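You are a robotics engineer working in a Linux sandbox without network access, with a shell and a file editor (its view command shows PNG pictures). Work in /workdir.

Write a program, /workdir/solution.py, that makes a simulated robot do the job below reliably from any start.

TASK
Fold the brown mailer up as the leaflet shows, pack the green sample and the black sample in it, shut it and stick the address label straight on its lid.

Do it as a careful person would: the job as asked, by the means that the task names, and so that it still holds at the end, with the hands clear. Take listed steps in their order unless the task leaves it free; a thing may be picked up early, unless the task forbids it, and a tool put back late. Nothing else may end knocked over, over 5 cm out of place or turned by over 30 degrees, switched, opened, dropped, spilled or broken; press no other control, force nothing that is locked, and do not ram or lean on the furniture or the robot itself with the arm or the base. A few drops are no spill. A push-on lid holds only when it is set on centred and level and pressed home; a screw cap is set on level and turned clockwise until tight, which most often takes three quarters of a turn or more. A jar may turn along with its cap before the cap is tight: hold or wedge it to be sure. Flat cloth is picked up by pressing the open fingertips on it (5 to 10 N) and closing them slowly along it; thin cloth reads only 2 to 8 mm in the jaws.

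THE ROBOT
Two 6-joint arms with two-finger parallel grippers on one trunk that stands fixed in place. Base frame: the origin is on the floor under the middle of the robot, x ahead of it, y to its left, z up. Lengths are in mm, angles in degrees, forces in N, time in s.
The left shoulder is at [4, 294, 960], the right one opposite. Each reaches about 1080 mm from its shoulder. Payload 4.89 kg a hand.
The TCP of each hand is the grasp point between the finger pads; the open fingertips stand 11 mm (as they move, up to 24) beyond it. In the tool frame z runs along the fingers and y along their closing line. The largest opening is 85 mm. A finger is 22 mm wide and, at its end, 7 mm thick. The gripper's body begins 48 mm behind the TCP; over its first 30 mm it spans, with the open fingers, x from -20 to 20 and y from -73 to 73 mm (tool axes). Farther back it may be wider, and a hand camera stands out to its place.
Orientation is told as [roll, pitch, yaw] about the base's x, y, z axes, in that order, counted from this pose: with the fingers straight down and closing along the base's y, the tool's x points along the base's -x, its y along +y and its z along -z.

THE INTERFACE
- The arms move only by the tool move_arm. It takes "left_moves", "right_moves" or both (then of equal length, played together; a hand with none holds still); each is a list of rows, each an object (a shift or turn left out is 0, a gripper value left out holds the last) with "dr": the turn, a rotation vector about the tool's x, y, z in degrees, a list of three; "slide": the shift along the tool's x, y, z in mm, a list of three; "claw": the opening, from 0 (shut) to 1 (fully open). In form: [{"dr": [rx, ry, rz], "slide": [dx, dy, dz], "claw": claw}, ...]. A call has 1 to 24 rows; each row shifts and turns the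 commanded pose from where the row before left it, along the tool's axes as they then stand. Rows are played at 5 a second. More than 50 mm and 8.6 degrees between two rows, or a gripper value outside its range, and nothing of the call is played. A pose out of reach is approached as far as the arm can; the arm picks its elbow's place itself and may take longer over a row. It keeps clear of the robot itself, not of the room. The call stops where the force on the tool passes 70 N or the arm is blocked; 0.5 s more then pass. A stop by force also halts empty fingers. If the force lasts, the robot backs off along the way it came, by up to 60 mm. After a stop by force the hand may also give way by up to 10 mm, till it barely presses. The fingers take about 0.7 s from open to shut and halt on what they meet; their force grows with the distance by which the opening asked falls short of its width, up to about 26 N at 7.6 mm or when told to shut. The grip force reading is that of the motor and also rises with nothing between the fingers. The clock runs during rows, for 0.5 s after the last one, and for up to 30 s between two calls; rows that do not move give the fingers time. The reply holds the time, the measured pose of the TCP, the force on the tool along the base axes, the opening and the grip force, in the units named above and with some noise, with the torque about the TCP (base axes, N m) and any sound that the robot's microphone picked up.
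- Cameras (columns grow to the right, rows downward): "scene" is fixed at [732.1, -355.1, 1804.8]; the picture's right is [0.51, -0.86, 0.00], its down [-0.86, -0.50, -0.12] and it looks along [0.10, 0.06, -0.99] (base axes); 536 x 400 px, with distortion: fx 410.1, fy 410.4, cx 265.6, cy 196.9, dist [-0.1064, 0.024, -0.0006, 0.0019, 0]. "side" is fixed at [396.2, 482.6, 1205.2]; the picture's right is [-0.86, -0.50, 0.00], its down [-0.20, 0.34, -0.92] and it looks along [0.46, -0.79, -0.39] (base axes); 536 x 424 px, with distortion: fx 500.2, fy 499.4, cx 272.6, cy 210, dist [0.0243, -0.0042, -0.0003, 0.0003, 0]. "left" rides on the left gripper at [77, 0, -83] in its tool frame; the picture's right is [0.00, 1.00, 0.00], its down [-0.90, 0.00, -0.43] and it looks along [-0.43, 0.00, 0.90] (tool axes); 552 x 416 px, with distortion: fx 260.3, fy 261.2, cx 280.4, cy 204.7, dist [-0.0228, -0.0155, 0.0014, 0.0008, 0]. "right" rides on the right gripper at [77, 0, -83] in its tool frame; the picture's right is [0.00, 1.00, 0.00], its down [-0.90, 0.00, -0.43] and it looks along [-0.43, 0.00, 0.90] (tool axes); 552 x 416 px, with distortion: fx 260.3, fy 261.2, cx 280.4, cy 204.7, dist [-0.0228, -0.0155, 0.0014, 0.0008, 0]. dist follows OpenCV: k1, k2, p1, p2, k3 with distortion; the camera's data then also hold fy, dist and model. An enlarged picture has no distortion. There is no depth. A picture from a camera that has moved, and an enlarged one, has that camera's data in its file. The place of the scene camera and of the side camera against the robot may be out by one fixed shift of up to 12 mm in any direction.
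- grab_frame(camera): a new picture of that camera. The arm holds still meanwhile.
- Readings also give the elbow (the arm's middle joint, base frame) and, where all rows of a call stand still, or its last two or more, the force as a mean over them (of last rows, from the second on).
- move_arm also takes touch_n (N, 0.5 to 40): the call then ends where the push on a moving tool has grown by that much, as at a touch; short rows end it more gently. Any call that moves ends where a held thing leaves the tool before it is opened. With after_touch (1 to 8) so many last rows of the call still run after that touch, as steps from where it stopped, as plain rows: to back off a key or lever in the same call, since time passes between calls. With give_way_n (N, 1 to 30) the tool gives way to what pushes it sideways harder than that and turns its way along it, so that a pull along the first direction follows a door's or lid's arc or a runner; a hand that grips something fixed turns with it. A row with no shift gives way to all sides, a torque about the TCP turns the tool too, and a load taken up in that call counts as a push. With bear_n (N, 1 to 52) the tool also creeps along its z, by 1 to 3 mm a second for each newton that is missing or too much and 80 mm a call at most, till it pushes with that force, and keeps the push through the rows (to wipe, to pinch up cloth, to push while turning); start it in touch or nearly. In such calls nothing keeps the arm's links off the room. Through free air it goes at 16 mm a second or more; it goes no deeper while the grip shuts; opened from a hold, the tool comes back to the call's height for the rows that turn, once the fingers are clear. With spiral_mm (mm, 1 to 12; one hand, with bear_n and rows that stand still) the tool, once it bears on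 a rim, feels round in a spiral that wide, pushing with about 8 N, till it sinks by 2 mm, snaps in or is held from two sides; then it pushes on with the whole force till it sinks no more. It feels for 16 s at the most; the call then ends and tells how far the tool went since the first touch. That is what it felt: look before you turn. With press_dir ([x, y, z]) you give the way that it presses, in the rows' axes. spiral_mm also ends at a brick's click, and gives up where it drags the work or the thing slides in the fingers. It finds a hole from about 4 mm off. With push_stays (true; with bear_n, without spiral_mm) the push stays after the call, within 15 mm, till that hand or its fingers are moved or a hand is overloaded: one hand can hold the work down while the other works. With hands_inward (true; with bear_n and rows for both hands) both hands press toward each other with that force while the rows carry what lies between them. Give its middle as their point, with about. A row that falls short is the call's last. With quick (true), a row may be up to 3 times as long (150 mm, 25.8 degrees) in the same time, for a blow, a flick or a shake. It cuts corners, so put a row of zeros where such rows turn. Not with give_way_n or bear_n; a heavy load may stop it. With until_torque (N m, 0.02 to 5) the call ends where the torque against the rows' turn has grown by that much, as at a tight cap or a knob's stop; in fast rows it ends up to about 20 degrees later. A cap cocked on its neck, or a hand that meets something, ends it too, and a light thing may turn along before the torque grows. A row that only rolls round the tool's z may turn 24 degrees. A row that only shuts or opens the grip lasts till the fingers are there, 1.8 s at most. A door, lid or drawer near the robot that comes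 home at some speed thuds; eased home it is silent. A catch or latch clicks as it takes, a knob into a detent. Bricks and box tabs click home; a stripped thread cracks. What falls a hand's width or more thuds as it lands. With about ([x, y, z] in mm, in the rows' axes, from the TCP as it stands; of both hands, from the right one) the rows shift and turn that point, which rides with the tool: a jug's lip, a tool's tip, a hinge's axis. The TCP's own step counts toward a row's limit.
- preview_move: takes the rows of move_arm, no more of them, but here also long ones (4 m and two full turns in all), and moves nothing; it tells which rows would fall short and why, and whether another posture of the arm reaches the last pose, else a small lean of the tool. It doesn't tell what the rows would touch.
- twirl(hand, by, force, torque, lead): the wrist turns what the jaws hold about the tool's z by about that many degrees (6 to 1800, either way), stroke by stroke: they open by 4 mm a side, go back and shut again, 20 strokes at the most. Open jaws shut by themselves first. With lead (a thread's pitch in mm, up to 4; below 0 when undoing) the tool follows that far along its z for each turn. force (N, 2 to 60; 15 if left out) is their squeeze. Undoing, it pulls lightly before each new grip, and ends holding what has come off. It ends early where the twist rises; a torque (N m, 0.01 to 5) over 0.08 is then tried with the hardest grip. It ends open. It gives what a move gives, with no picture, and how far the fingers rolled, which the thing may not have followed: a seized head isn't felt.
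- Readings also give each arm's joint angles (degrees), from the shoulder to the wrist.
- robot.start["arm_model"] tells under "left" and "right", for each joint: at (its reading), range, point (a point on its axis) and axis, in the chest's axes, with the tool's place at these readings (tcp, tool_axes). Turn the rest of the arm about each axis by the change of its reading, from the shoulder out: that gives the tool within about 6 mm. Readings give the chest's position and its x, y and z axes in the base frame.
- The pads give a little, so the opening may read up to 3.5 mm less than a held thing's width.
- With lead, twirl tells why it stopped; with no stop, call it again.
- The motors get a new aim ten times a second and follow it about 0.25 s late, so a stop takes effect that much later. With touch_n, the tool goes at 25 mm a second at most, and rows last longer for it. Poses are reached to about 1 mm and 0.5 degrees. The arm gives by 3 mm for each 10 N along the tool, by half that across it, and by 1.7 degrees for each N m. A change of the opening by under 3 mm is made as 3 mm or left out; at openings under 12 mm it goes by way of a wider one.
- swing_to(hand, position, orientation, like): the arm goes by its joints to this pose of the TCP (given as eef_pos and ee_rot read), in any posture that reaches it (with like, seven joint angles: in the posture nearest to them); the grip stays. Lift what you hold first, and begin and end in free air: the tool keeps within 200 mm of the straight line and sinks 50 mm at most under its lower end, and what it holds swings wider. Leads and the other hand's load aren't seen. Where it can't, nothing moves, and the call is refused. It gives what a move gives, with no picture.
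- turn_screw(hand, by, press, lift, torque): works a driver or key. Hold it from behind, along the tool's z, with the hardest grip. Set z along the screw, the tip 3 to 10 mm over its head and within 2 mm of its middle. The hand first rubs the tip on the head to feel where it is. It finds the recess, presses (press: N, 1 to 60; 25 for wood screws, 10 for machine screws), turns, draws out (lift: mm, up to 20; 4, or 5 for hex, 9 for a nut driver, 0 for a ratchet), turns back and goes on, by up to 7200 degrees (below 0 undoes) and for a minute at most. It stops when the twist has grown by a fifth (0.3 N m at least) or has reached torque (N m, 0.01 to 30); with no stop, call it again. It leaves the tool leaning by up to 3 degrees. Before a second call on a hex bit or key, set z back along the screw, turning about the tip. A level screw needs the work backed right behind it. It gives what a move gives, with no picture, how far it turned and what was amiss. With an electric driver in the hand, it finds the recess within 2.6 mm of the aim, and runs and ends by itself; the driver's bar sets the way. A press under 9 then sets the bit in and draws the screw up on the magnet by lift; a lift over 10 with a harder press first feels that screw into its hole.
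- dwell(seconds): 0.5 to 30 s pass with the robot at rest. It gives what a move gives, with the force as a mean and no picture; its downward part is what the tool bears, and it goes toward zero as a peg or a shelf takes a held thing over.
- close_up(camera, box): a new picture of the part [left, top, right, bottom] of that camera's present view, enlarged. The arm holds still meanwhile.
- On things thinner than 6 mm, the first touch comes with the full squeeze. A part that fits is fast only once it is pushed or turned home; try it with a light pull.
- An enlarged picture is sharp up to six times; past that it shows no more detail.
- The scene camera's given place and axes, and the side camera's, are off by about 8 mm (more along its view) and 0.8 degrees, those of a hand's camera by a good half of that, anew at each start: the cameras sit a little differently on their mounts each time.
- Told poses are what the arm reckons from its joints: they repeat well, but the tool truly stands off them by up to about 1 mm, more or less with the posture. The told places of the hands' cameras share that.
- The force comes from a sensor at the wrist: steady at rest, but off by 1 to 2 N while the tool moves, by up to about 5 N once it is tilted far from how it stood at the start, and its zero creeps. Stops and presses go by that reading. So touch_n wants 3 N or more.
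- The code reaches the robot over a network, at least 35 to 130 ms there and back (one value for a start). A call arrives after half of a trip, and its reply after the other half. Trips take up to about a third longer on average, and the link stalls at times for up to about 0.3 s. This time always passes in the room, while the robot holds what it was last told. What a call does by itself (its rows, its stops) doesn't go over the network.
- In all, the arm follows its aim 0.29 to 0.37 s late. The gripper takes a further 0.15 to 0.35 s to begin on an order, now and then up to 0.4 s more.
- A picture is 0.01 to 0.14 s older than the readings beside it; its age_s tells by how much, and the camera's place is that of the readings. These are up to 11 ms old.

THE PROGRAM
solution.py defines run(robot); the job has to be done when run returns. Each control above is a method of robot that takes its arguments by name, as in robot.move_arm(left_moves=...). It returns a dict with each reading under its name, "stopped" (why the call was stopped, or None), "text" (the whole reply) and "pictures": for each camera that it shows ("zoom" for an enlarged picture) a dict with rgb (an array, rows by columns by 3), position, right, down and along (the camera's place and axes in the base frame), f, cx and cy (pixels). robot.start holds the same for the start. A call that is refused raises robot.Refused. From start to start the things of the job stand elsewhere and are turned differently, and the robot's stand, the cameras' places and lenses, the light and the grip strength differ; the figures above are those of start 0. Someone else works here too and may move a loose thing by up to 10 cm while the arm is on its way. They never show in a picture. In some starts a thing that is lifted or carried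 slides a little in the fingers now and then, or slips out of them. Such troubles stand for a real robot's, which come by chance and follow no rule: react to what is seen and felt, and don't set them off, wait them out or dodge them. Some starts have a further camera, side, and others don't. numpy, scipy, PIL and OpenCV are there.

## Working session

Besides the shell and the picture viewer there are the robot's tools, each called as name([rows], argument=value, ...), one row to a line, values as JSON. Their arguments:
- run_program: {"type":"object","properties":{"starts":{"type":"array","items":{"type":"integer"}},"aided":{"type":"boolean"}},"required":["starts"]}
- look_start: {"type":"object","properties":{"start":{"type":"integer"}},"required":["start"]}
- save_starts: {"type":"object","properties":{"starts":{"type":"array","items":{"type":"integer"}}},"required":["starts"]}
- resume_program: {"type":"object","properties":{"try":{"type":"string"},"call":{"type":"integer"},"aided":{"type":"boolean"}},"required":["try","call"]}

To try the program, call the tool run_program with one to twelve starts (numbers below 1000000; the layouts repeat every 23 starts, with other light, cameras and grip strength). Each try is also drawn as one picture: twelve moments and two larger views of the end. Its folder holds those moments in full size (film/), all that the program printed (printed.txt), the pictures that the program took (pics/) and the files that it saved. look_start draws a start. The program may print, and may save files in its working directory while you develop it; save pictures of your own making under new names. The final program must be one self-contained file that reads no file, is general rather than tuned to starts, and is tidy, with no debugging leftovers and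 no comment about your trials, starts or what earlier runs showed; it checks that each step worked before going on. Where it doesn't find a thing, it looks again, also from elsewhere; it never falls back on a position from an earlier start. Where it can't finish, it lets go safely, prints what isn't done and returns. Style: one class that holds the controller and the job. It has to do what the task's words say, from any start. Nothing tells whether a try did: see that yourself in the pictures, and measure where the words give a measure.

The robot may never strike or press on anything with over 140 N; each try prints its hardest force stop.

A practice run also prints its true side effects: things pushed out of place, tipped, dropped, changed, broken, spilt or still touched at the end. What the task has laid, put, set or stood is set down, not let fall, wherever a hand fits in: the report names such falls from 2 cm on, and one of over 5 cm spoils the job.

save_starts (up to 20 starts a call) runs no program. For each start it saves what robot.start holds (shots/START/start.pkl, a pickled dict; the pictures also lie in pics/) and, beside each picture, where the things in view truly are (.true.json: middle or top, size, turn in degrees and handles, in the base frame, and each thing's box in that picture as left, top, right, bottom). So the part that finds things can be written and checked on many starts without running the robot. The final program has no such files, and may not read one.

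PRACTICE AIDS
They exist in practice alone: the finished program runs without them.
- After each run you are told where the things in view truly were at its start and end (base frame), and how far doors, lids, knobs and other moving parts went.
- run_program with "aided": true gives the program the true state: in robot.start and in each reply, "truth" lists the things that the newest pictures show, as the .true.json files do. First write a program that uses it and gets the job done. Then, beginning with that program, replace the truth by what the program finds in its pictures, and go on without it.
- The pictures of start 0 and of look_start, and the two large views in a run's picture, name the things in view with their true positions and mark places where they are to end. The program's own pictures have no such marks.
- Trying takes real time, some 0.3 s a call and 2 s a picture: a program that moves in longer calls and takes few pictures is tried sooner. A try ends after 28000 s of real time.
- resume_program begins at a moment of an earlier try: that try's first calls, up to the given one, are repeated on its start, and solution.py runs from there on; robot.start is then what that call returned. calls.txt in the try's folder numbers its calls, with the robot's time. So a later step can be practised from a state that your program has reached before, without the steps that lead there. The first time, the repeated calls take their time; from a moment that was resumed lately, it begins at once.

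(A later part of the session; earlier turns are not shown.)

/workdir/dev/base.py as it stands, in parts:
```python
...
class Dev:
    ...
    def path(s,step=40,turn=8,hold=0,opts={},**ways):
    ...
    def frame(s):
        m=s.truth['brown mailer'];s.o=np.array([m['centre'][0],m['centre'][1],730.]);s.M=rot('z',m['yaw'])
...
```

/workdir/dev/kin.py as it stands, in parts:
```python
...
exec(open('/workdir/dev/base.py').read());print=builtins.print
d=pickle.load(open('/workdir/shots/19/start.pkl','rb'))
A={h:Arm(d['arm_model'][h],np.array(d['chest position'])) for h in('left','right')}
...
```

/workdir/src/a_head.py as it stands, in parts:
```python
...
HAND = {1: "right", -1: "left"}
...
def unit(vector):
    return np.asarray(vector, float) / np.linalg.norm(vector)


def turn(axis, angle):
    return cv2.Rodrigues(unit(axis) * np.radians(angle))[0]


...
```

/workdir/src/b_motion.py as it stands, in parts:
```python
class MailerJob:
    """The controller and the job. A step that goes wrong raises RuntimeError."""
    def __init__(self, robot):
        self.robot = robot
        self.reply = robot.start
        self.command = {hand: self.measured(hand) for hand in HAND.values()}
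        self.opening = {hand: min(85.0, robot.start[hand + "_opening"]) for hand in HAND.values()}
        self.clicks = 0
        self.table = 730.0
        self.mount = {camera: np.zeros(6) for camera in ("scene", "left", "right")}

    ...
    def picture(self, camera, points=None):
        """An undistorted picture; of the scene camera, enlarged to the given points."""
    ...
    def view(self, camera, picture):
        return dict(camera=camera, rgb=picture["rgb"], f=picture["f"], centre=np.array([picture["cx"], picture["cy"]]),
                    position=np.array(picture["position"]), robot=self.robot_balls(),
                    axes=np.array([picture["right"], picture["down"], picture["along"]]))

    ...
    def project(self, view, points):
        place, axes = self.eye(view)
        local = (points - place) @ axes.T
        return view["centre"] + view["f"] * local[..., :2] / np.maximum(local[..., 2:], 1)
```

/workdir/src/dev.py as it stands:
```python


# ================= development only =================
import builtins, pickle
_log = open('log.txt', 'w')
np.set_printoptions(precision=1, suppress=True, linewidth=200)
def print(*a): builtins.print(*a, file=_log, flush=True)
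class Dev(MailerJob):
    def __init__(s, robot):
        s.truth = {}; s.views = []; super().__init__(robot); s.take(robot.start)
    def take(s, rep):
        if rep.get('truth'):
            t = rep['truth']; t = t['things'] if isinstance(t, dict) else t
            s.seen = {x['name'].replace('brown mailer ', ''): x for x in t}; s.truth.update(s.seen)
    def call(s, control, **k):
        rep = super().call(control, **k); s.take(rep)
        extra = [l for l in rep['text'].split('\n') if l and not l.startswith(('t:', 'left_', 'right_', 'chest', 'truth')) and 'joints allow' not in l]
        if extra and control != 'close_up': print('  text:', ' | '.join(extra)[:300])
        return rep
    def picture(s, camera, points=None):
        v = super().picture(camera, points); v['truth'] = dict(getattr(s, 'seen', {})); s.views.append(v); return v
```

View /workdir/tmp/a.png

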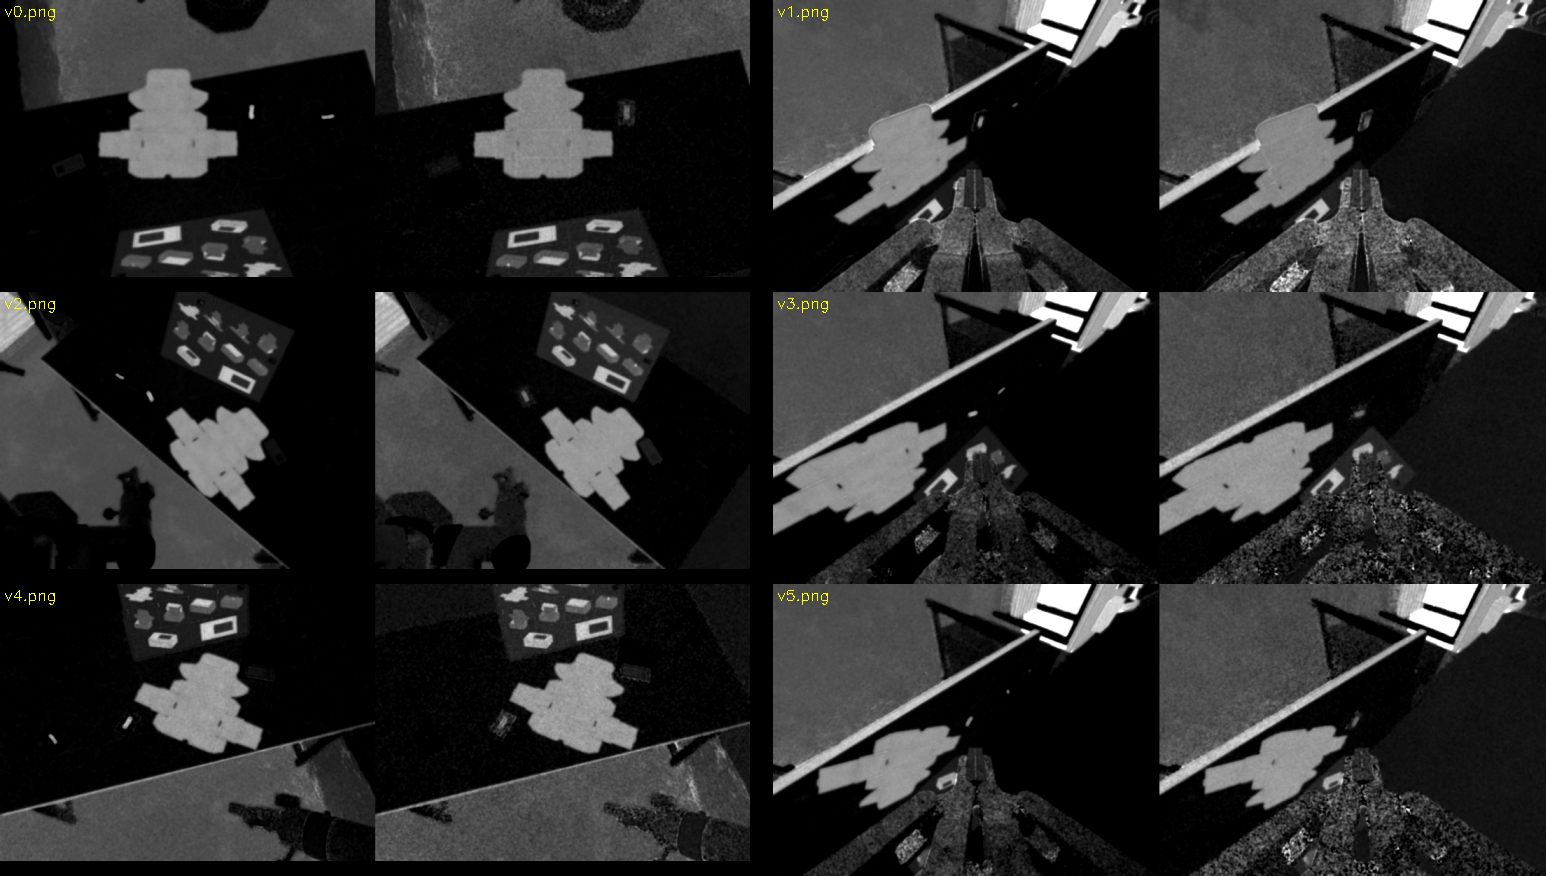

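```bash
cd /workdir && cat > src/a2_model.py <<'E'

def die_cut():
    """The blank: for each panel its parent, the point and axis of its hinge, and its outline."""
    def strip(half, near, far):
        return [(-half, near), (half, near), (half, far), (-half, far)]

    panels = {
        "floor": (None, None, None, strip(83.3, -41.5, 41.5)),
        "front wall": ("floor", -41.5 * Y, -X, strip(79.9, -100.5, -41.5)),
        "back wall": ("floor", 41.5 * Y, X, strip(79.9, 41.5, 100.6)),
        "lid": ("back wall", 100.6 * Y, X, strip(73, 100.6, 180.1)),
        "tuck flap": ("lid", 180.1 * Y, X, [(-69, 180.1), (69, 180.1), (69, 217), (65, 227), (55, 232),
                                            (-55, 232), (-65, 227), (-69, 217)]),
    }
    ear = [(79.9, 45), (118.5, 45), (118.5, 84), (95, 99), (79.9, 99)]
    wing = [(72, 104), (92, 108), (110, 120), (123, 138), (123, 158), (72, 175)]
    for side, name in HAND.items():
        for panel, parent, hinge, outline in (
                ("front ear", "front wall", 79.9, [(u, -v) for u, v in ear]),
                ("back ear", "back wall", 79.9, ear),
                ("lid wing", "lid", 72, wing),
                ("outer wall", "floor", 83.3, [(83.3, -43.3), (142.4, -43.3), (142.4, 43.3), (83.3, 43.3)]),
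                ("wall top", name + " outer wall", 142.4, [(142.4, -41), (149.1, -41), (149.1, 41), (142.4, 41)]),
                ("inner wall", name + " wall top", 149.1, [(149.1, -39.5), (206.8, -36.3), (206.8, 36.3), (149.1, 39.5)])):
            panels[f"{name} {panel}"] = (parent, side * hinge * X, -side * Y, [(side * u, v) for u, v in outline])
    return panels


def rim(outline):
    """Points along a convex outline, the direction of the outline there and the way outward."""
    corners = np.c_[np.array(outline, float), np.zeros(len(outline))]
    points = []
    for a, b in zip(corners, np.roll(corners, -1, 0)):
        along = unit(b - a)
        outward = np.cross(along, Z) * np.sign(np.cross(along, Z) @ (a - corners.mean(0)))
        count = int(np.linalg.norm(b - a) / 5)
        points += [(a + (b - a) * (i + 1) / (count + 1), along, outward) for i in range(count)]
    return corners, np.array(points)


PANELS = die_cut()
RIMS = {name: rim(panel[3]) for name, panel in PANELS.items()}
HALF_CARD = 1.45
E
cat > src/c_vision.py <<'E'
    def sample(self, image, pixels, outside=0.0):
        pixels = pixels.astype(np.float32)
        return cv2.remap(image, pixels[..., 0], pixels[..., 1], cv2.INTER_LINEAR, borderValue=(outside,) * 4)

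    def clear(self, view, points):
        """Which points lie within the picture and are not hidden by the robot."""
        place, axes = self.eye(view)
        pixels = self.project(view, points)
        seen = ((pixels > 3) & (pixels < np.array(view["rgb"].shape[1::-1]) - 4)).all(-1) & ((points - place) @ axes[2] > 20)
        rays = points - place
        length = np.linalg.norm(rays, axis=-1, keepdims=True)
        balls = view["robot"][np.linalg.norm(view["robot"][:, :3] - place, axis=1) > view["robot"][:, 3] + 15]
        centres = balls[:, :3] - place
        ahead = rays / length @ centres.T
        return seen & ~((ahead > 0) & (ahead < length + balls[:, 3]) & ((centres ** 2).sum(1) - ahead ** 2 < balls[:, 3] ** 2)).any(-1)

    def grid(self, xs, ys, height=0.0):
        return np.stack([*np.meshgrid(xs, ys, indexing="ij"), np.full((len(xs), len(ys)), self.table + height)], -1)

    def develop(self, view):
        """Adds the picture's warmth (log red over blue), greenness and lightness, all against the table's grey."""
        red, green, blue = cv2.split(np.log(cv2.GaussianBlur(view["rgb"].astype(np.float32), (0, 0), 0.7) + 3))
        tones = cv2.merge([red - blue, green - red, green])
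        points = self.grid(np.arange(660, 930, 10), np.arange(-700, 120, 10))
        table = self.sample(tones, self.project(view, points))[self.clear(view, points)]
        if view["camera"] not in self.grey:
            plain = table[abs(table[:, 0] - np.percentile(table[:, 0], 30)) < 0.08]
            self.grey[view["camera"]] = np.median(plain, 0)
        view["warmth"], view["green"], view["light"] = cv2.split(tones - self.grey[view["camera"]])
        return view

    # ------------------------------------------------------------------ the mailer's shape

    def frames(self, state):
        """The axes and origin of each panel's mid-plane in the base frame."""
        frames = {}
        for name, (parent, point, axis, _) in PANELS.items():
            if parent is None:
                frames[name] = turn(Z, state["yaw"]), np.array([state["x"], state["y"], self.table + HALF_CARD])
            else:
                axes, origin = frames[parent]
                fold = turn(axis, state[name])
                frames[name] = axes @ fold, origin + axes @ (point - fold @ point)
        return frames

    def solids(self, state):
        """The corners of each panel."""
        return [np.r_[RIMS[name][0] + HALF_CARD * Z, RIMS[name][0] - HALF_CARD * Z] @ axes.T + origin
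                for name, (axes, origin) in self.frames(state).items()]

    def rim_points(self, state):
        """Points on the panels' rims, with the direction along the rim, outward and across the card."""
        parts = []
        for name, (axes, origin) in self.frames(state).items():
            part = RIMS[name][1] @ axes.T
            part[:, 0] += origin
            parts.append(np.concatenate([part, np.broadcast_to(axes[:, 2], (len(part), 1, 3))], 1))
        return np.concatenate(parts)

    @staticmethod
    def paint(polygons, shape):
        mask = np.zeros(shape, np.uint8)
        for polygon in polygons:
            cv2.fillConvexPoly(mask, cv2.convexHull(np.clip(polygon * 16, -1e6, 1e6).astype(np.int32)), 1, shift=4)
        return mask

    def silhouette(self, view, state, reach):
        """The rim points on the mailer's outline in a picture: index, which face, pixel and outward normal."""
        points, along, outward, across = self.rim_points(state).transpose(1, 0, 2)
        middle = self.project(view, points)
        tangent = self.project(view, points + along) - middle
        normal = tangent[:, ::-1] * (1, -1) / (np.linalg.norm(tangent, axis=1, keepdims=True) + 1e-9)
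        normal *= np.sign(((self.project(view, points + outward) - middle) * normal).sum(1, keepdims=True))
        face = np.sign(((self.project(view, points + across) - middle) * normal).sum(1, keepdims=True))
        pixels = self.project(view, points + face * HALF_CARD * across)
        mask = self.paint([self.project(view, solid) * 2 for solid in self.solids(state)], np.array(view["rgb"].shape[:2]) * 2)
        offsets = np.array([-2, 1, 2.5, 4, reach / 2 + 4])[:, None]
        cover = self.sample(mask, 2 * (pixels[:, None] + offsets * normal[:, None]))
        index = np.flatnonzero((cover[:, 0] > 0) & (cover[:, 1:].max(1) == 0) & self.clear(view, points))
        return index, face[index], pixels[index], normal[index]

    def steps_down(self, image, pixels, normals, reach):
        """Where an image falls most along each normal within reach (pixels), and by how much."""
        offsets = np.arange(-reach - 3, reach + 3.1, 0.5)
        profile = self.sample(image, pixels[:, None] + offsets[:, None] * normals[:, None], np.nan)
        kernel = np.float32([[1] * 6 + [0] + [-1] * 6]) / 6
        fall = np.nan_to_num(cv2.filter2D(np.nan_to_num(profile), -1, kernel))[:, 6:-6]
        best = np.clip((fall * (1 - 0.3 * (offsets[6:-6] / reach) ** 2)).argmax(1), 1, fall.shape[1] - 2)
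        before, peak, after = (fall[np.arange(len(best)), best + i] for i in (-1, 0, 1))
        fine = np.clip(0.5 * (after - before) / np.maximum(2 * peak - before - after, 1e-6), -1, 1)
        return (best + fine) / 2 - reach, np.where(np.isnan(profile).any(1), 0, peak)

    def outline_offsets(self, view, state, reach):
        index, face, pixels, normals = self.silhouette(view, state, reach)
        if not len(index):
            return index, face, pixels, normals, np.zeros(0), np.zeros(0, bool)
        offsets, fall = self.steps_down(np.clip(view["warmth"], 0, 0.5), pixels, normals, reach)
        return index, face, pixels, normals, offsets, fall > 0.1

    def match(self, view, state, within=2.0):
        """How many outline points are in view, and the share of them that the picture bears out."""
        *_, offsets, found = self.outline_offsets(view, state, within + 3)
        return len(found), (found & (abs(offsets) < within)).sum() / max(len(found), 1)

    def fit(self, views, state, spread, mounts=()):
        """Fits the outline to the pictures. Spread gives the free items of the state and how far
        each may be off; mounts names the cameras whose mounts are fitted too, with the table's height."""
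        state, keys = dict(state), list(spread)
        sigma = np.r_[list(spread.values()), [10.0] * bool(mounts), [8, 8, 8, 0.8, 0.8, 0.8] * len(mounts)]

        def get():
            return np.concatenate([[state[key] for key in keys], [self.table] * bool(mounts), *(self.mount[c] for c in mounts)])

        def put(values):
            state.update(zip(keys, values))
            for i, camera in enumerate(mounts):
                self.table, self.mount[camera] = values[len(keys)], values[len(keys) + 1 + 6 * i:][:6]

        def pixels(edges):
            points = self.rim_points(state)
            return np.concatenate([self.project(view, points[index, 0] + face * HALF_CARD * points[index, 3])
                                   for view, (index, face, *_) in zip(views, edges)])

        prior = get()
        for reach in (14, 14, 9, 6, 4, 3, 3):
            edges = [self.outline_offsets(view, state, reach) for view in views]
            start, normals, offsets, found = (np.concatenate([edge[i] for edge in edges]) for i in (2, 3, 4, 5))
            values, slopes = get(), []
            for change in np.eye(len(values)) * 0.05:
                put(values + change)
                slopes.append(((pixels(edges) - start) * normals).sum(1) / 0.05)
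            slopes, step = np.array(slopes).T, np.zeros(len(values))
            for scale in (reach, reach / 2, reach / 4, reach / 4):
                weight = found / (1 + ((offsets - slopes @ step) / scale) ** 2) ** 2 / 4
                step = np.linalg.solve(slopes.T * weight @ slopes + np.diag(sigma ** -2),
                                       slopes.T * weight @ offsets + (prior - values) / sigma ** 2)
            put(values + step)
        return state

    def cardness(self, view):
        return np.clip((view["warmth"] - 0.33) * 10, -1, 1)

    def search(self, view, state, span):
        """The place and turn (within span of the last) at which the mailer best covers the card in an overhead picture."""
        cell, half = 4, 68
        xs, ys = np.arange(300, 1300, cell), np.arange(-1000, 400, cell)
        points = self.grid(xs, ys)
        card = self.sample(self.cardness(view), self.project(view, points)) * self.clear(view, points)
        eye, best = self.eye(view)[0], (-np.inf,)
        for yaw in state["yaw"] + np.arange(-span, span + 1, 4):
            shadows = [eye + (solid - eye) * (eye[2] - self.table) / (eye[2] - solid[:, 2:]) for solid in self.solids({**state, "yaw": yaw})]
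            mask = self.paint([((s[:, :2] - (state["x"], state["y"])) / cell + half)[:, ::-1] for s in shadows], (2 * half + 1,) * 2)
            ring = cv2.dilate(mask, np.ones((9, 9), np.uint8)) - mask
            score = cv2.matchTemplate(card.astype(np.float32), mask.astype(np.float32) - ring, cv2.TM_CCORR)
            i, j = np.unravel_index(score.argmax(), score.shape)
            best = max(best, (score[i, j], xs[i + half], ys[j + half], yaw))
        return {**state, "x": best[1], "y": best[2], "yaw": best[3]}

E
sed -i 's/^        self.table = 730.0/        self.table = 730.0\n        self.grey = {}/' src/b_motion.py
cat > dev/off.py <<'E'
"""offline harness: J() gives a job object with no robot"""
import pickle,glob,sys,cv2,time,os
os.chdir('/workdir');sys.path.insert(0,'/workdir/tmp');from mont import mont
src=''.join(open(f).read() for f in sorted(glob.glob('/workdir/src/[a-d]*.py'),key=lambda f:os.path.basename(f).replace('a_','a1_').replace('c_','c1_').replace('d_','d1_').replace('b_','b1_')) if not f.endswith('dev.py'))
exec(src)
np.set_printoptions(precision=2,suppress=True,linewidth=200)
class FakeStart:
    start=pickle.load(open('/workdir/shots/19/start.pkl','rb'))
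def J(): return MailerJob(FakeStart)
FLAT={**{n:0. for n in PANELS if n!='floor'},'x':750.,'y':-350.,'yaw':-90.}
def overlay(j,v,state,k=2,reach=3):
    im=cv2.resize(np.ascontiguousarray(v['rgb'][:,:,::-1]),None,fx=k,fy=k,interpolation=cv2.INTER_CUBIC)
    idx,face,px,n,off,found=j.outline_offsets(v,state,reach)
    for p,o,f in zip(px,off,found): cv2.circle(im,tuple(((p+.5)*k*4-2).astype(int)),5,(0,255,0) if f and abs(o)<1 else (0,255,255) if f else (0,0,255),-1,cv2.LINE_AA,2)
    return im
E
cat > dev/t1.py <<'E'
exec(open('/workdir/dev/off.py').read())
res=[]
for d in sorted(glob.glob('runs/040*')):
    V=pickle.load(open(d+'/views.pkl','rb'));T={}
    for v in V: T.update(v['truth'])
    j=J();V=[j.develop(v) for v in V];t=time.time()
    s=j.search(V[0],FLAT,180);print(d,'search',s['x'],s['y'],s['yaw'],'%.2f'%(time.time()-t),T['brown mailer']['centre'],T['brown mailer']['yaw'])
    P={'x':20,'y':20,'yaw':5}
    s=j.fit([V[1]],s,P);print('  scene',np.array([s[k] for k in P]))
    s=j.fit([V[1]]+V[4:],s,P,['scene','right']);s=j.fit([V[1]]+V[4:],s,P,['scene','right'])
    print('  cal',np.array([s[k] for k in P]),'%.2f'%j.table,j.mount['scene'],j.mount['right'],[ '%d %.2f'%j.match(v,s) for v in V],'%.2f'%(time.time()-t))
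    res.append((j,V,s))
j,V,s=res[0]
cv2.imwrite('tmp/a.png',np.hstack([overlay(j,V[1],s)[:792],overlay(j,V[4],s)[:792]]))
E
python3 dev/t1.py
```

```text
runs/040_start27 search 820 -392 82.0 0.21 [830.0, -401.0, 731.0] 80.0
  scene [ 822.66 -391.01   80.8 ]
  cal [ 830.36 -400.75   80.19] 730.19 [-2.13  3.22  9.1   0.39  0.33 -0.6 ] [-1.58 -2.63  7.96  0.4  -0.54  0.11] ['267 0.99', '268 0.90', '233 0.59', '253 0.81', '242 0.87', '247 0.90', '261 0.84'] 0.48
runs/040_start33 search 720 -516 -102.0 0.19 [718.0, -495.0, 731.0] -103.0
  scene [ 720.   -517.29 -103.3 ]
  cal [ 717.49 -494.55 -102.98] 729.50 [-2.34 -2.2   4.91 -0.38  0.74  0.2 ] [-5.01  1.32 -5.14  0.86 -0.02 -0.29] ['266 0.99', '266 0.96', '228 0.86', '217 0.98', '235 0.99', '262 0.97', '258 0.95'] 0.46
runs/040_start36 search 816 -408 -126.0 0.15 [807.0, -414.0, 732.0] -128.0
  scene [ 814.41 -406.41 -126.38]
  cal [ 807.   -413.37 -127.57] 729.72 [ 3.38 -0.44 -1.1   0.22 -0.36 -1.11] [-2.66  0.96  2.91  0.56 -0.68 -0.15] ['264 0.99', '266 0.91', '234 1.00', '204 0.96', '217 0.98', '251 0.94', '264 0.97'] 0.41
runs/040_start41 search 708 -388 -98.0 0.15 [692.0, -381.0, 731.0] -98.0
  scene [ 708.03 -387.4   -97.58]
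  cal [ 691.98 -382.08  -98.07] 728.45 [-0.28  5.35 -0.42  0.6   0.14 -0.49] [-3.56 -0.76 -0.67 -0.38 -0.14  0.23] ['267 0.98', '269 0.88', '234 0.71', '255 0.85', '241 0.98', '263 0.94', '257 0.95'] 0.43
```

View /workdir/tmp/a.png

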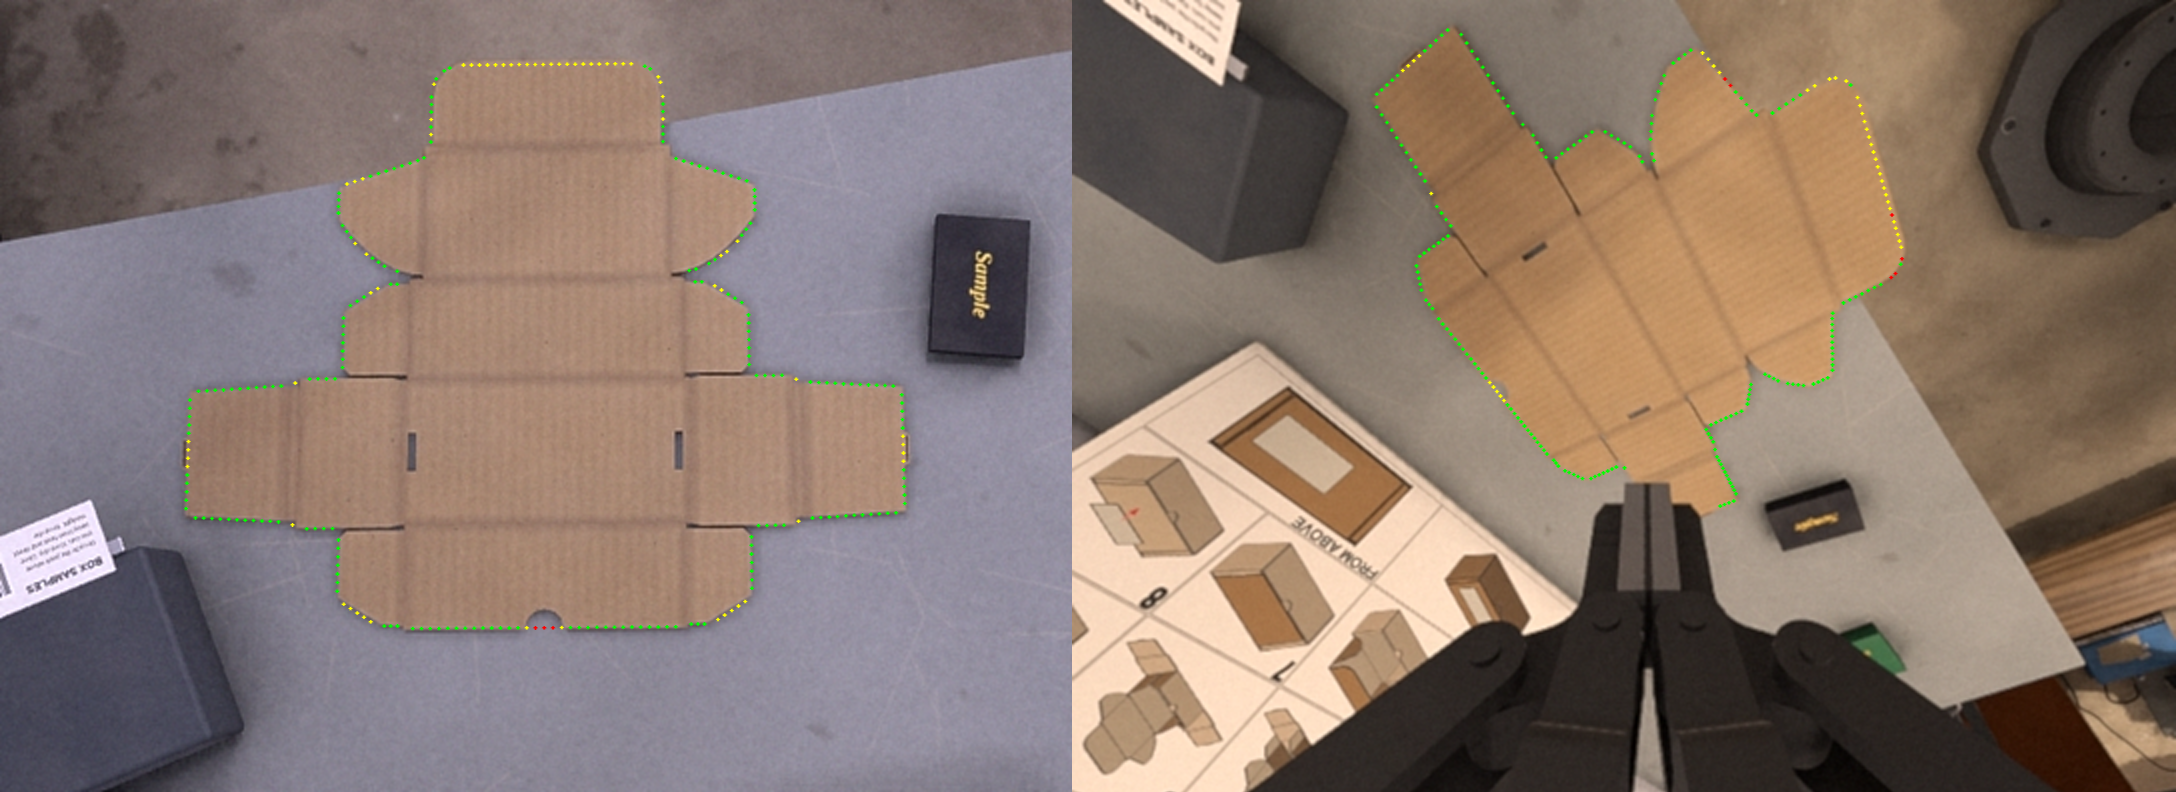

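```bash
cd /workdir; ls; ls src dev tmp | head -120; wc -l src/*.py dev/*.py
```

```text
dev
pics
runs
shots
solution.py
src
start0
tmp
dev:
L.sh
base.py
col.py
e1.py
e2.py
geo.py
k1.py
k2.py
k3.py
k4.py
kin.py
m.py
m_ok1.py
off.py
r.py
r_label.py
t1.py
tools.py

src:
a2_model.py
a_head.py
b_motion.py
c_vision.py
dev.py
x.py

tmp:
a.png
b.png
mont.py
v0.png
v00.png
v01.png
v02.png
v03.png
v04.png
v05.png
v06.png
v07.png
v08.png
v09.png
v1.png
v10.png
v11.png
v12.png
v13.png
v14.png
v15.png
v16.png
v17.png
v18.png
v19.png
v2.png
v20.png
v3.png
v4.png
v5.png
   43 src/a2_model.py
   47 src/a_head.py
  150 src/b_motion.py
  158 src/c_vision.py
   21 src/dev.py
   16 src/x.py
  122 dev/base.py
   24 dev/col.py
   32 dev/e1.py
   35 dev/e2.py
   94 dev/geo.py
   20 dev/k1.py
   29 dev/k2.py
   15 dev/k3.py
   11 dev/k4.py
   11 dev/kin.py
  227 dev/m.py
  213 dev/m_ok1.py
   15 dev/off.py
   26 dev/r.py
   37 dev/r_label.py
   14 dev/t1.py
   19 dev/tools.py
 1379 total
```

```bash
cd /workdir; cat src/a_head.py src/a2_model.py src/b_motion.py
```

```text
"""Folds a die-cut mailer, packs two samples in it, shuts it and sticks a label on its lid.

Lengths are in mm, angles in degrees and forces in N. The mailer's own frame has its origin
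on the table under the middle of its floor, u along the front wall, v toward the lid and z up.
"""
import re

import cv2
import numpy as np
from scipy.spatial.transform import Rotation

X, Y, Z = np.eye(3)
DOWN = np.diag([-1.0, 1.0, -1.0])
HAND = {1: "right", -1: "left"}


def sin(angle):
    return np.sin(np.radians(angle))


def cos(angle):
    return np.cos(np.radians(angle))


def wrap(angle, period=360):
    return (angle + period / 2) % period - period / 2


def unit(vector):
    return np.asarray(vector, float) / np.linalg.norm(vector)


def turn(axis, angle):
    return cv2.Rodrigues(unit(axis) * np.radians(angle))[0]


def aim(fingers, camera_side):
    """Tool axes with the fingers along one vector and the hand camera toward the other."""
    z = unit(fingers)
    x = unit(camera_side - z * (z @ camera_side))
    return np.stack([x, np.cross(z, x), z], 1)


def tip_length(opening):
    """How far the fingertips stand beyond the TCP."""
    return np.sqrt(57.5 ** 2 - (opening / 2 - 5.7) ** 2) - 33.2


def die_cut():
    """The blank: for each panel its parent, the point and axis of its hinge, and its outline."""
    def strip(half, near, far):
        return [(-half, near), (half, near), (half, far), (-half, far)]

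    panels = {
        "floor": (None, None, None, strip(83.3, -41.5, 41.5)),
        "front wall": ("floor", -41.5 * Y, -X, strip(79.9, -100.5, -41.5)),
        "back wall": ("floor", 41.5 * Y, X, strip(79.9, 41.5, 100.6)),
        "lid": ("back wall", 100.6 * Y, X, strip(73, 100.6, 180.1)),
        "tuck flap": ("lid", 180.1 * Y, X, [(-69, 180.1), (69, 180.1), (69, 217), (65, 227), (55, 232),
                                            (-55, 232), (-65, 227), (-69, 217)]),
    }
    ear = [(79.9, 45), (118.5, 45), (118.5, 84), (95, 99), (79.9, 99)]
    wing = [(72, 104), (92, 108), (110, 120), (123, 138), (123, 158), (72, 175)]
    for side, name in HAND.items():
        for panel, parent, hinge, outline in (
                ("front ear", "front wall", 79.9, [(u, -v) for u, v in ear]),
                ("back ear", "back wall", 79.9, ear),
                ("lid wing", "lid", 72, wing),
                ("outer wall", "floor", 83.3, [(83.3, -43.3), (142.4, -43.3), (142.4, 43.3), (83.3, 43.3)]),
                ("wall top", name + " outer wall", 142.4, [(142.4, -41), (149.1, -41), (149.1, 41), (142.4, 41)]),
                ("inner wall", name + " wall top", 149.1, [(149.1, -39.5), (206.8, -36.3), (206.8, 36.3), (149.1, 39.5)])):
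            panels[f"{name} {panel}"] = (parent, side * hinge * X, -side * Y, [(side * u, v) for u, v in outline])
    return panels


def rim(outline):
    """Points along a convex outline, the direction of the outline there and the way outward."""
    corners = np.c_[np.array(outline, float), np.zeros(len(outline))]
    points = []
    for a, b in zip(corners, np.roll(corners, -1, 0)):
        along = unit(b - a)
        outward = np.cross(along, Z) * np.sign(np.cross(along, Z) @ (a - corners.mean(0)))
        count = int(np.linalg.norm(b - a) / 5)
        points += [(a + (b - a) * (i + 1) / (count + 1), along, outward) for i in range(count)]
    return corners, np.array(points)


PANELS = die_cut()
RIMS = {name: rim(panel[3]) for name, panel in PANELS.items()}
HALF_CARD = 1.45

class MailerJob:
    """The controller and the job. A step that goes wrong raises RuntimeError."""

    def __init__(self, robot):
        self.robot = robot
        self.reply = robot.start
        self.command = {hand: self.measured(hand) for hand in HAND.values()}
        self.opening = {hand: min(85.0, robot.start[hand + "_opening"]) for hand in HAND.values()}
        self.clicks = 0
        self.table = 730.0
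        self.grey = {}
        self.mount = {camera: np.zeros(6) for camera in ("scene", "left", "right")}

    # ------------------------------------------------------------------ motion

    def call(self, control, **arguments):
        reply = getattr(self.robot, control)(**arguments)
        if "left_eef_pos" in reply:
            self.reply = reply
        self.clicks += reply["text"].count("click")
        return reply

    def measured(self, hand):
        angles = Rotation.from_euler("xyz", self.reply[hand + "_ee_rot"], degrees=True)
        return np.array(self.reply[hand + "_eef_pos"], float), angles.as_matrix() @ DOWN

    def force(self, hand):
        return np.array(self.reply[hand + "_ft_force"])

    def gap(self, hand):
        return self.reply[hand + "_opening"]

    def tip(self, hand):
        place, axes = self.command[hand]
        return place + axes[:, 2] * tip_length(self.opening[hand])

    def rows(self, hand, way, step):
        """Cuts a way of (fingertip, axes, opening) into rows; None or a missing item is kept."""
        (place, axes), opening = self.command[hand], self.opening[hand]
        tip, result = self.tip(hand), []
        for point in way:
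            given = tuple(point) + (None,) * (3 - len(point))
            goal = [old if new is None else new for old, new in zip((tip, axes, opening), given)]
            twist = Rotation.from_matrix(axes.T @ goal[1]).as_rotvec()
            shift = goal[0] - goal[1][:, 2] * tip_length(goal[2]) - place
            count = int(max(np.linalg.norm(shift) / step, np.degrees(np.linalg.norm(twist)) / 8) + 0.999) or 1
            for i in range(1, count + 1):
                row = {"dr": (np.degrees(twist) / count).tolist(), "slide": (axes.T @ shift / count).tolist()}
                width = opening + (goal[2] - opening) * i / count
                if goal[2] != opening:
                    row["claw"] = float(np.clip(width / 85, 0, 1))
                place, axes = place + shift / count, axes @ cv2.Rodrigues(twist / count)[0]
                result.append((row, place, axes, width))
            tip, opening = np.array(goal[0], float), goal[2]
        return result

    def move_both(self, ways, step=40, wait=0, carrying=False, **options):
        """Takes the hands along their ways at once. Tells whether a touch ended the move."""
        plans = {hand: self.rows(hand, way, step) for hand, way in ways.items()}
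        length = max(map(len, plans.values())) + wait
        for plan in plans.values():
            plan += [({"dr": [0, 0, 0], "slide": [0, 0, 0]},) + plan[-1][1:]] * (length - len(plan))
        for first in range(0, length, 24):
            moves = {hand + "_moves": [entry[0] for entry in plan[first:first + 24]] for hand, plan in plans.items()}
            reply = self.call("move_arm", **moves, **options)
            stop, short = reply["stopped"], "out of reach" in reply["text"]
            found = re.search(r"stopped in row (\d+)", reply["text"])
            last = first + int(found.group(1)) - 1 if stop and found else min(first + 24, length) - 1
            for hand, plan in plans.items():
                self.command[hand] = self.measured(hand) if stop or short else plan[last][1:3]
                self.opening[hand] = plan[last][3]
            off = max(np.linalg.norm(self.command[hand][0] - plan[last][1]) for hand, plan in plans.items())
            if stop and "left the tool" in stop:
                if carrying:
                    raise RuntimeError("the load slipped out of the fingers")
            elif stop and "touch_n" in options and "blocked" not in stop:
                return True
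            elif stop or off > 8:
                raise RuntimeError(stop or "a pose was out of reach")
            if stop or short and last < length - 1:
                rest = {hand: [(place + axes[:, 2] * tip_length(width), axes, width) for _, place, axes, width in plan[last:]]
                        for hand, plan in plans.items()}
                return self.move_both(rest, 45, 0, carrying, **options)
        return False

    def move(self, hand, *way, **options):
        return self.move_both({hand: way}, **options)

    def nudge(self, hand, shift, **options):
        return self.move(hand, (self.tip(hand) + shift,), **options)

    def grip(self, hand, opening, wait=4):
        """Sets the opening with the TCP at rest and returns the opening that is read."""
        place, axes = self.command[hand]
        self.move(hand, (place + axes[:, 2] * tip_length(opening), axes, opening), wait=wait)
        return self.gap(hand)

    @staticmethod
    def aside(hand):
        """Where a hand waits: out of the overhead view, with its camera on the workplace."""
        side = 1 if hand == "right" else -1
        return np.array([490.0, -150 - side * 235, 965]), aim([0.5, side * 0.6, -0.62], -X), 0

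    def stand_aside(self):
        self.move_both({hand: [self.aside(hand)] for hand in HAND.values()}, wait=1)

    # ------------------------------------------------------------------ pictures

    def picture(self, camera, points=None):
        """An undistorted picture; of the scene camera, enlarged to the given points."""
        first = self.robot.start["pictures"][camera]
        height, width = first["rgb"].shape[:2]
        box = [0, 0, width - 1, height - 1]
        if points is not None:
            pixels = self.project(self.view(camera, first), points)
            box = np.clip(np.r_[pixels.min(0), pixels.max(0)], 0, box[2:] * 2).astype(int).tolist()
        return self.view(camera, self.call("close_up", camera=camera, box=box)["pictures"]["zoom"])

    def view(self, camera, picture):
        return dict(camera=camera, rgb=picture["rgb"], f=picture["f"], centre=np.array([picture["cx"], picture["cy"]]),
                    position=np.array(picture["position"]), robot=self.robot_balls(),
                    axes=np.array([picture["right"], picture["down"], picture["along"]]))

    def robot_balls(self):
        """Balls (x, y, z, radius) that cover the hands and the forearms."""
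        balls = []
        for hand in HAND.values():
            place, axes = self.measured(hand)
            half = max(self.gap(hand), 0) / 2
            end = tip_length(2 * half)
            local = [(0, 0, -85, 48), (0, 0, -130, 48), (0, 0, -180, 60), (0, 0, -240, 80), (45, 0, -90, 22), (77, 0, -90, 28)]
            for s in (1, -1):
                local += [(0, s * (half + 4), end - 7, 15), (0, s * (half + 6), end - 22, 16), (0, s * (half + 9), end - 38, 20),
                          (0, s * (half + 17), end - 56, 25), (0, s * (half / 2 + 32), end - 78, 27), (0, s * (half / 2 + 8), end - 68, 24)]
            balls += [np.r_[place + axes @ ball[:3], ball[3]] for ball in np.array(local, float)]
            wrist, elbow = place - 240 * axes[:, 2], np.array(self.reply[hand + "_elbow"])
            balls += [np.r_[wrist + (elbow - wrist) * t, 125 - 50 * t] for t in (0.2, 0.4, 0.6, 0.8, 1)]
        return np.array(balls)

    def eye(self, view):
        """The camera's place and axes, corrected for the way it sits on its mount."""
        mount = self.mount[view["camera"]]
        return view["position"] + mount[:3] @ view["axes"], cv2.Rodrigues(np.radians(mount[3:]))[0] @ view["axes"]

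    def project(self, view, points):
        place, axes = self.eye(view)
        local = (points - place) @ axes.T
        return view["centre"] + view["f"] * local[..., :2] / np.maximum(local[..., 2:], 1)
```

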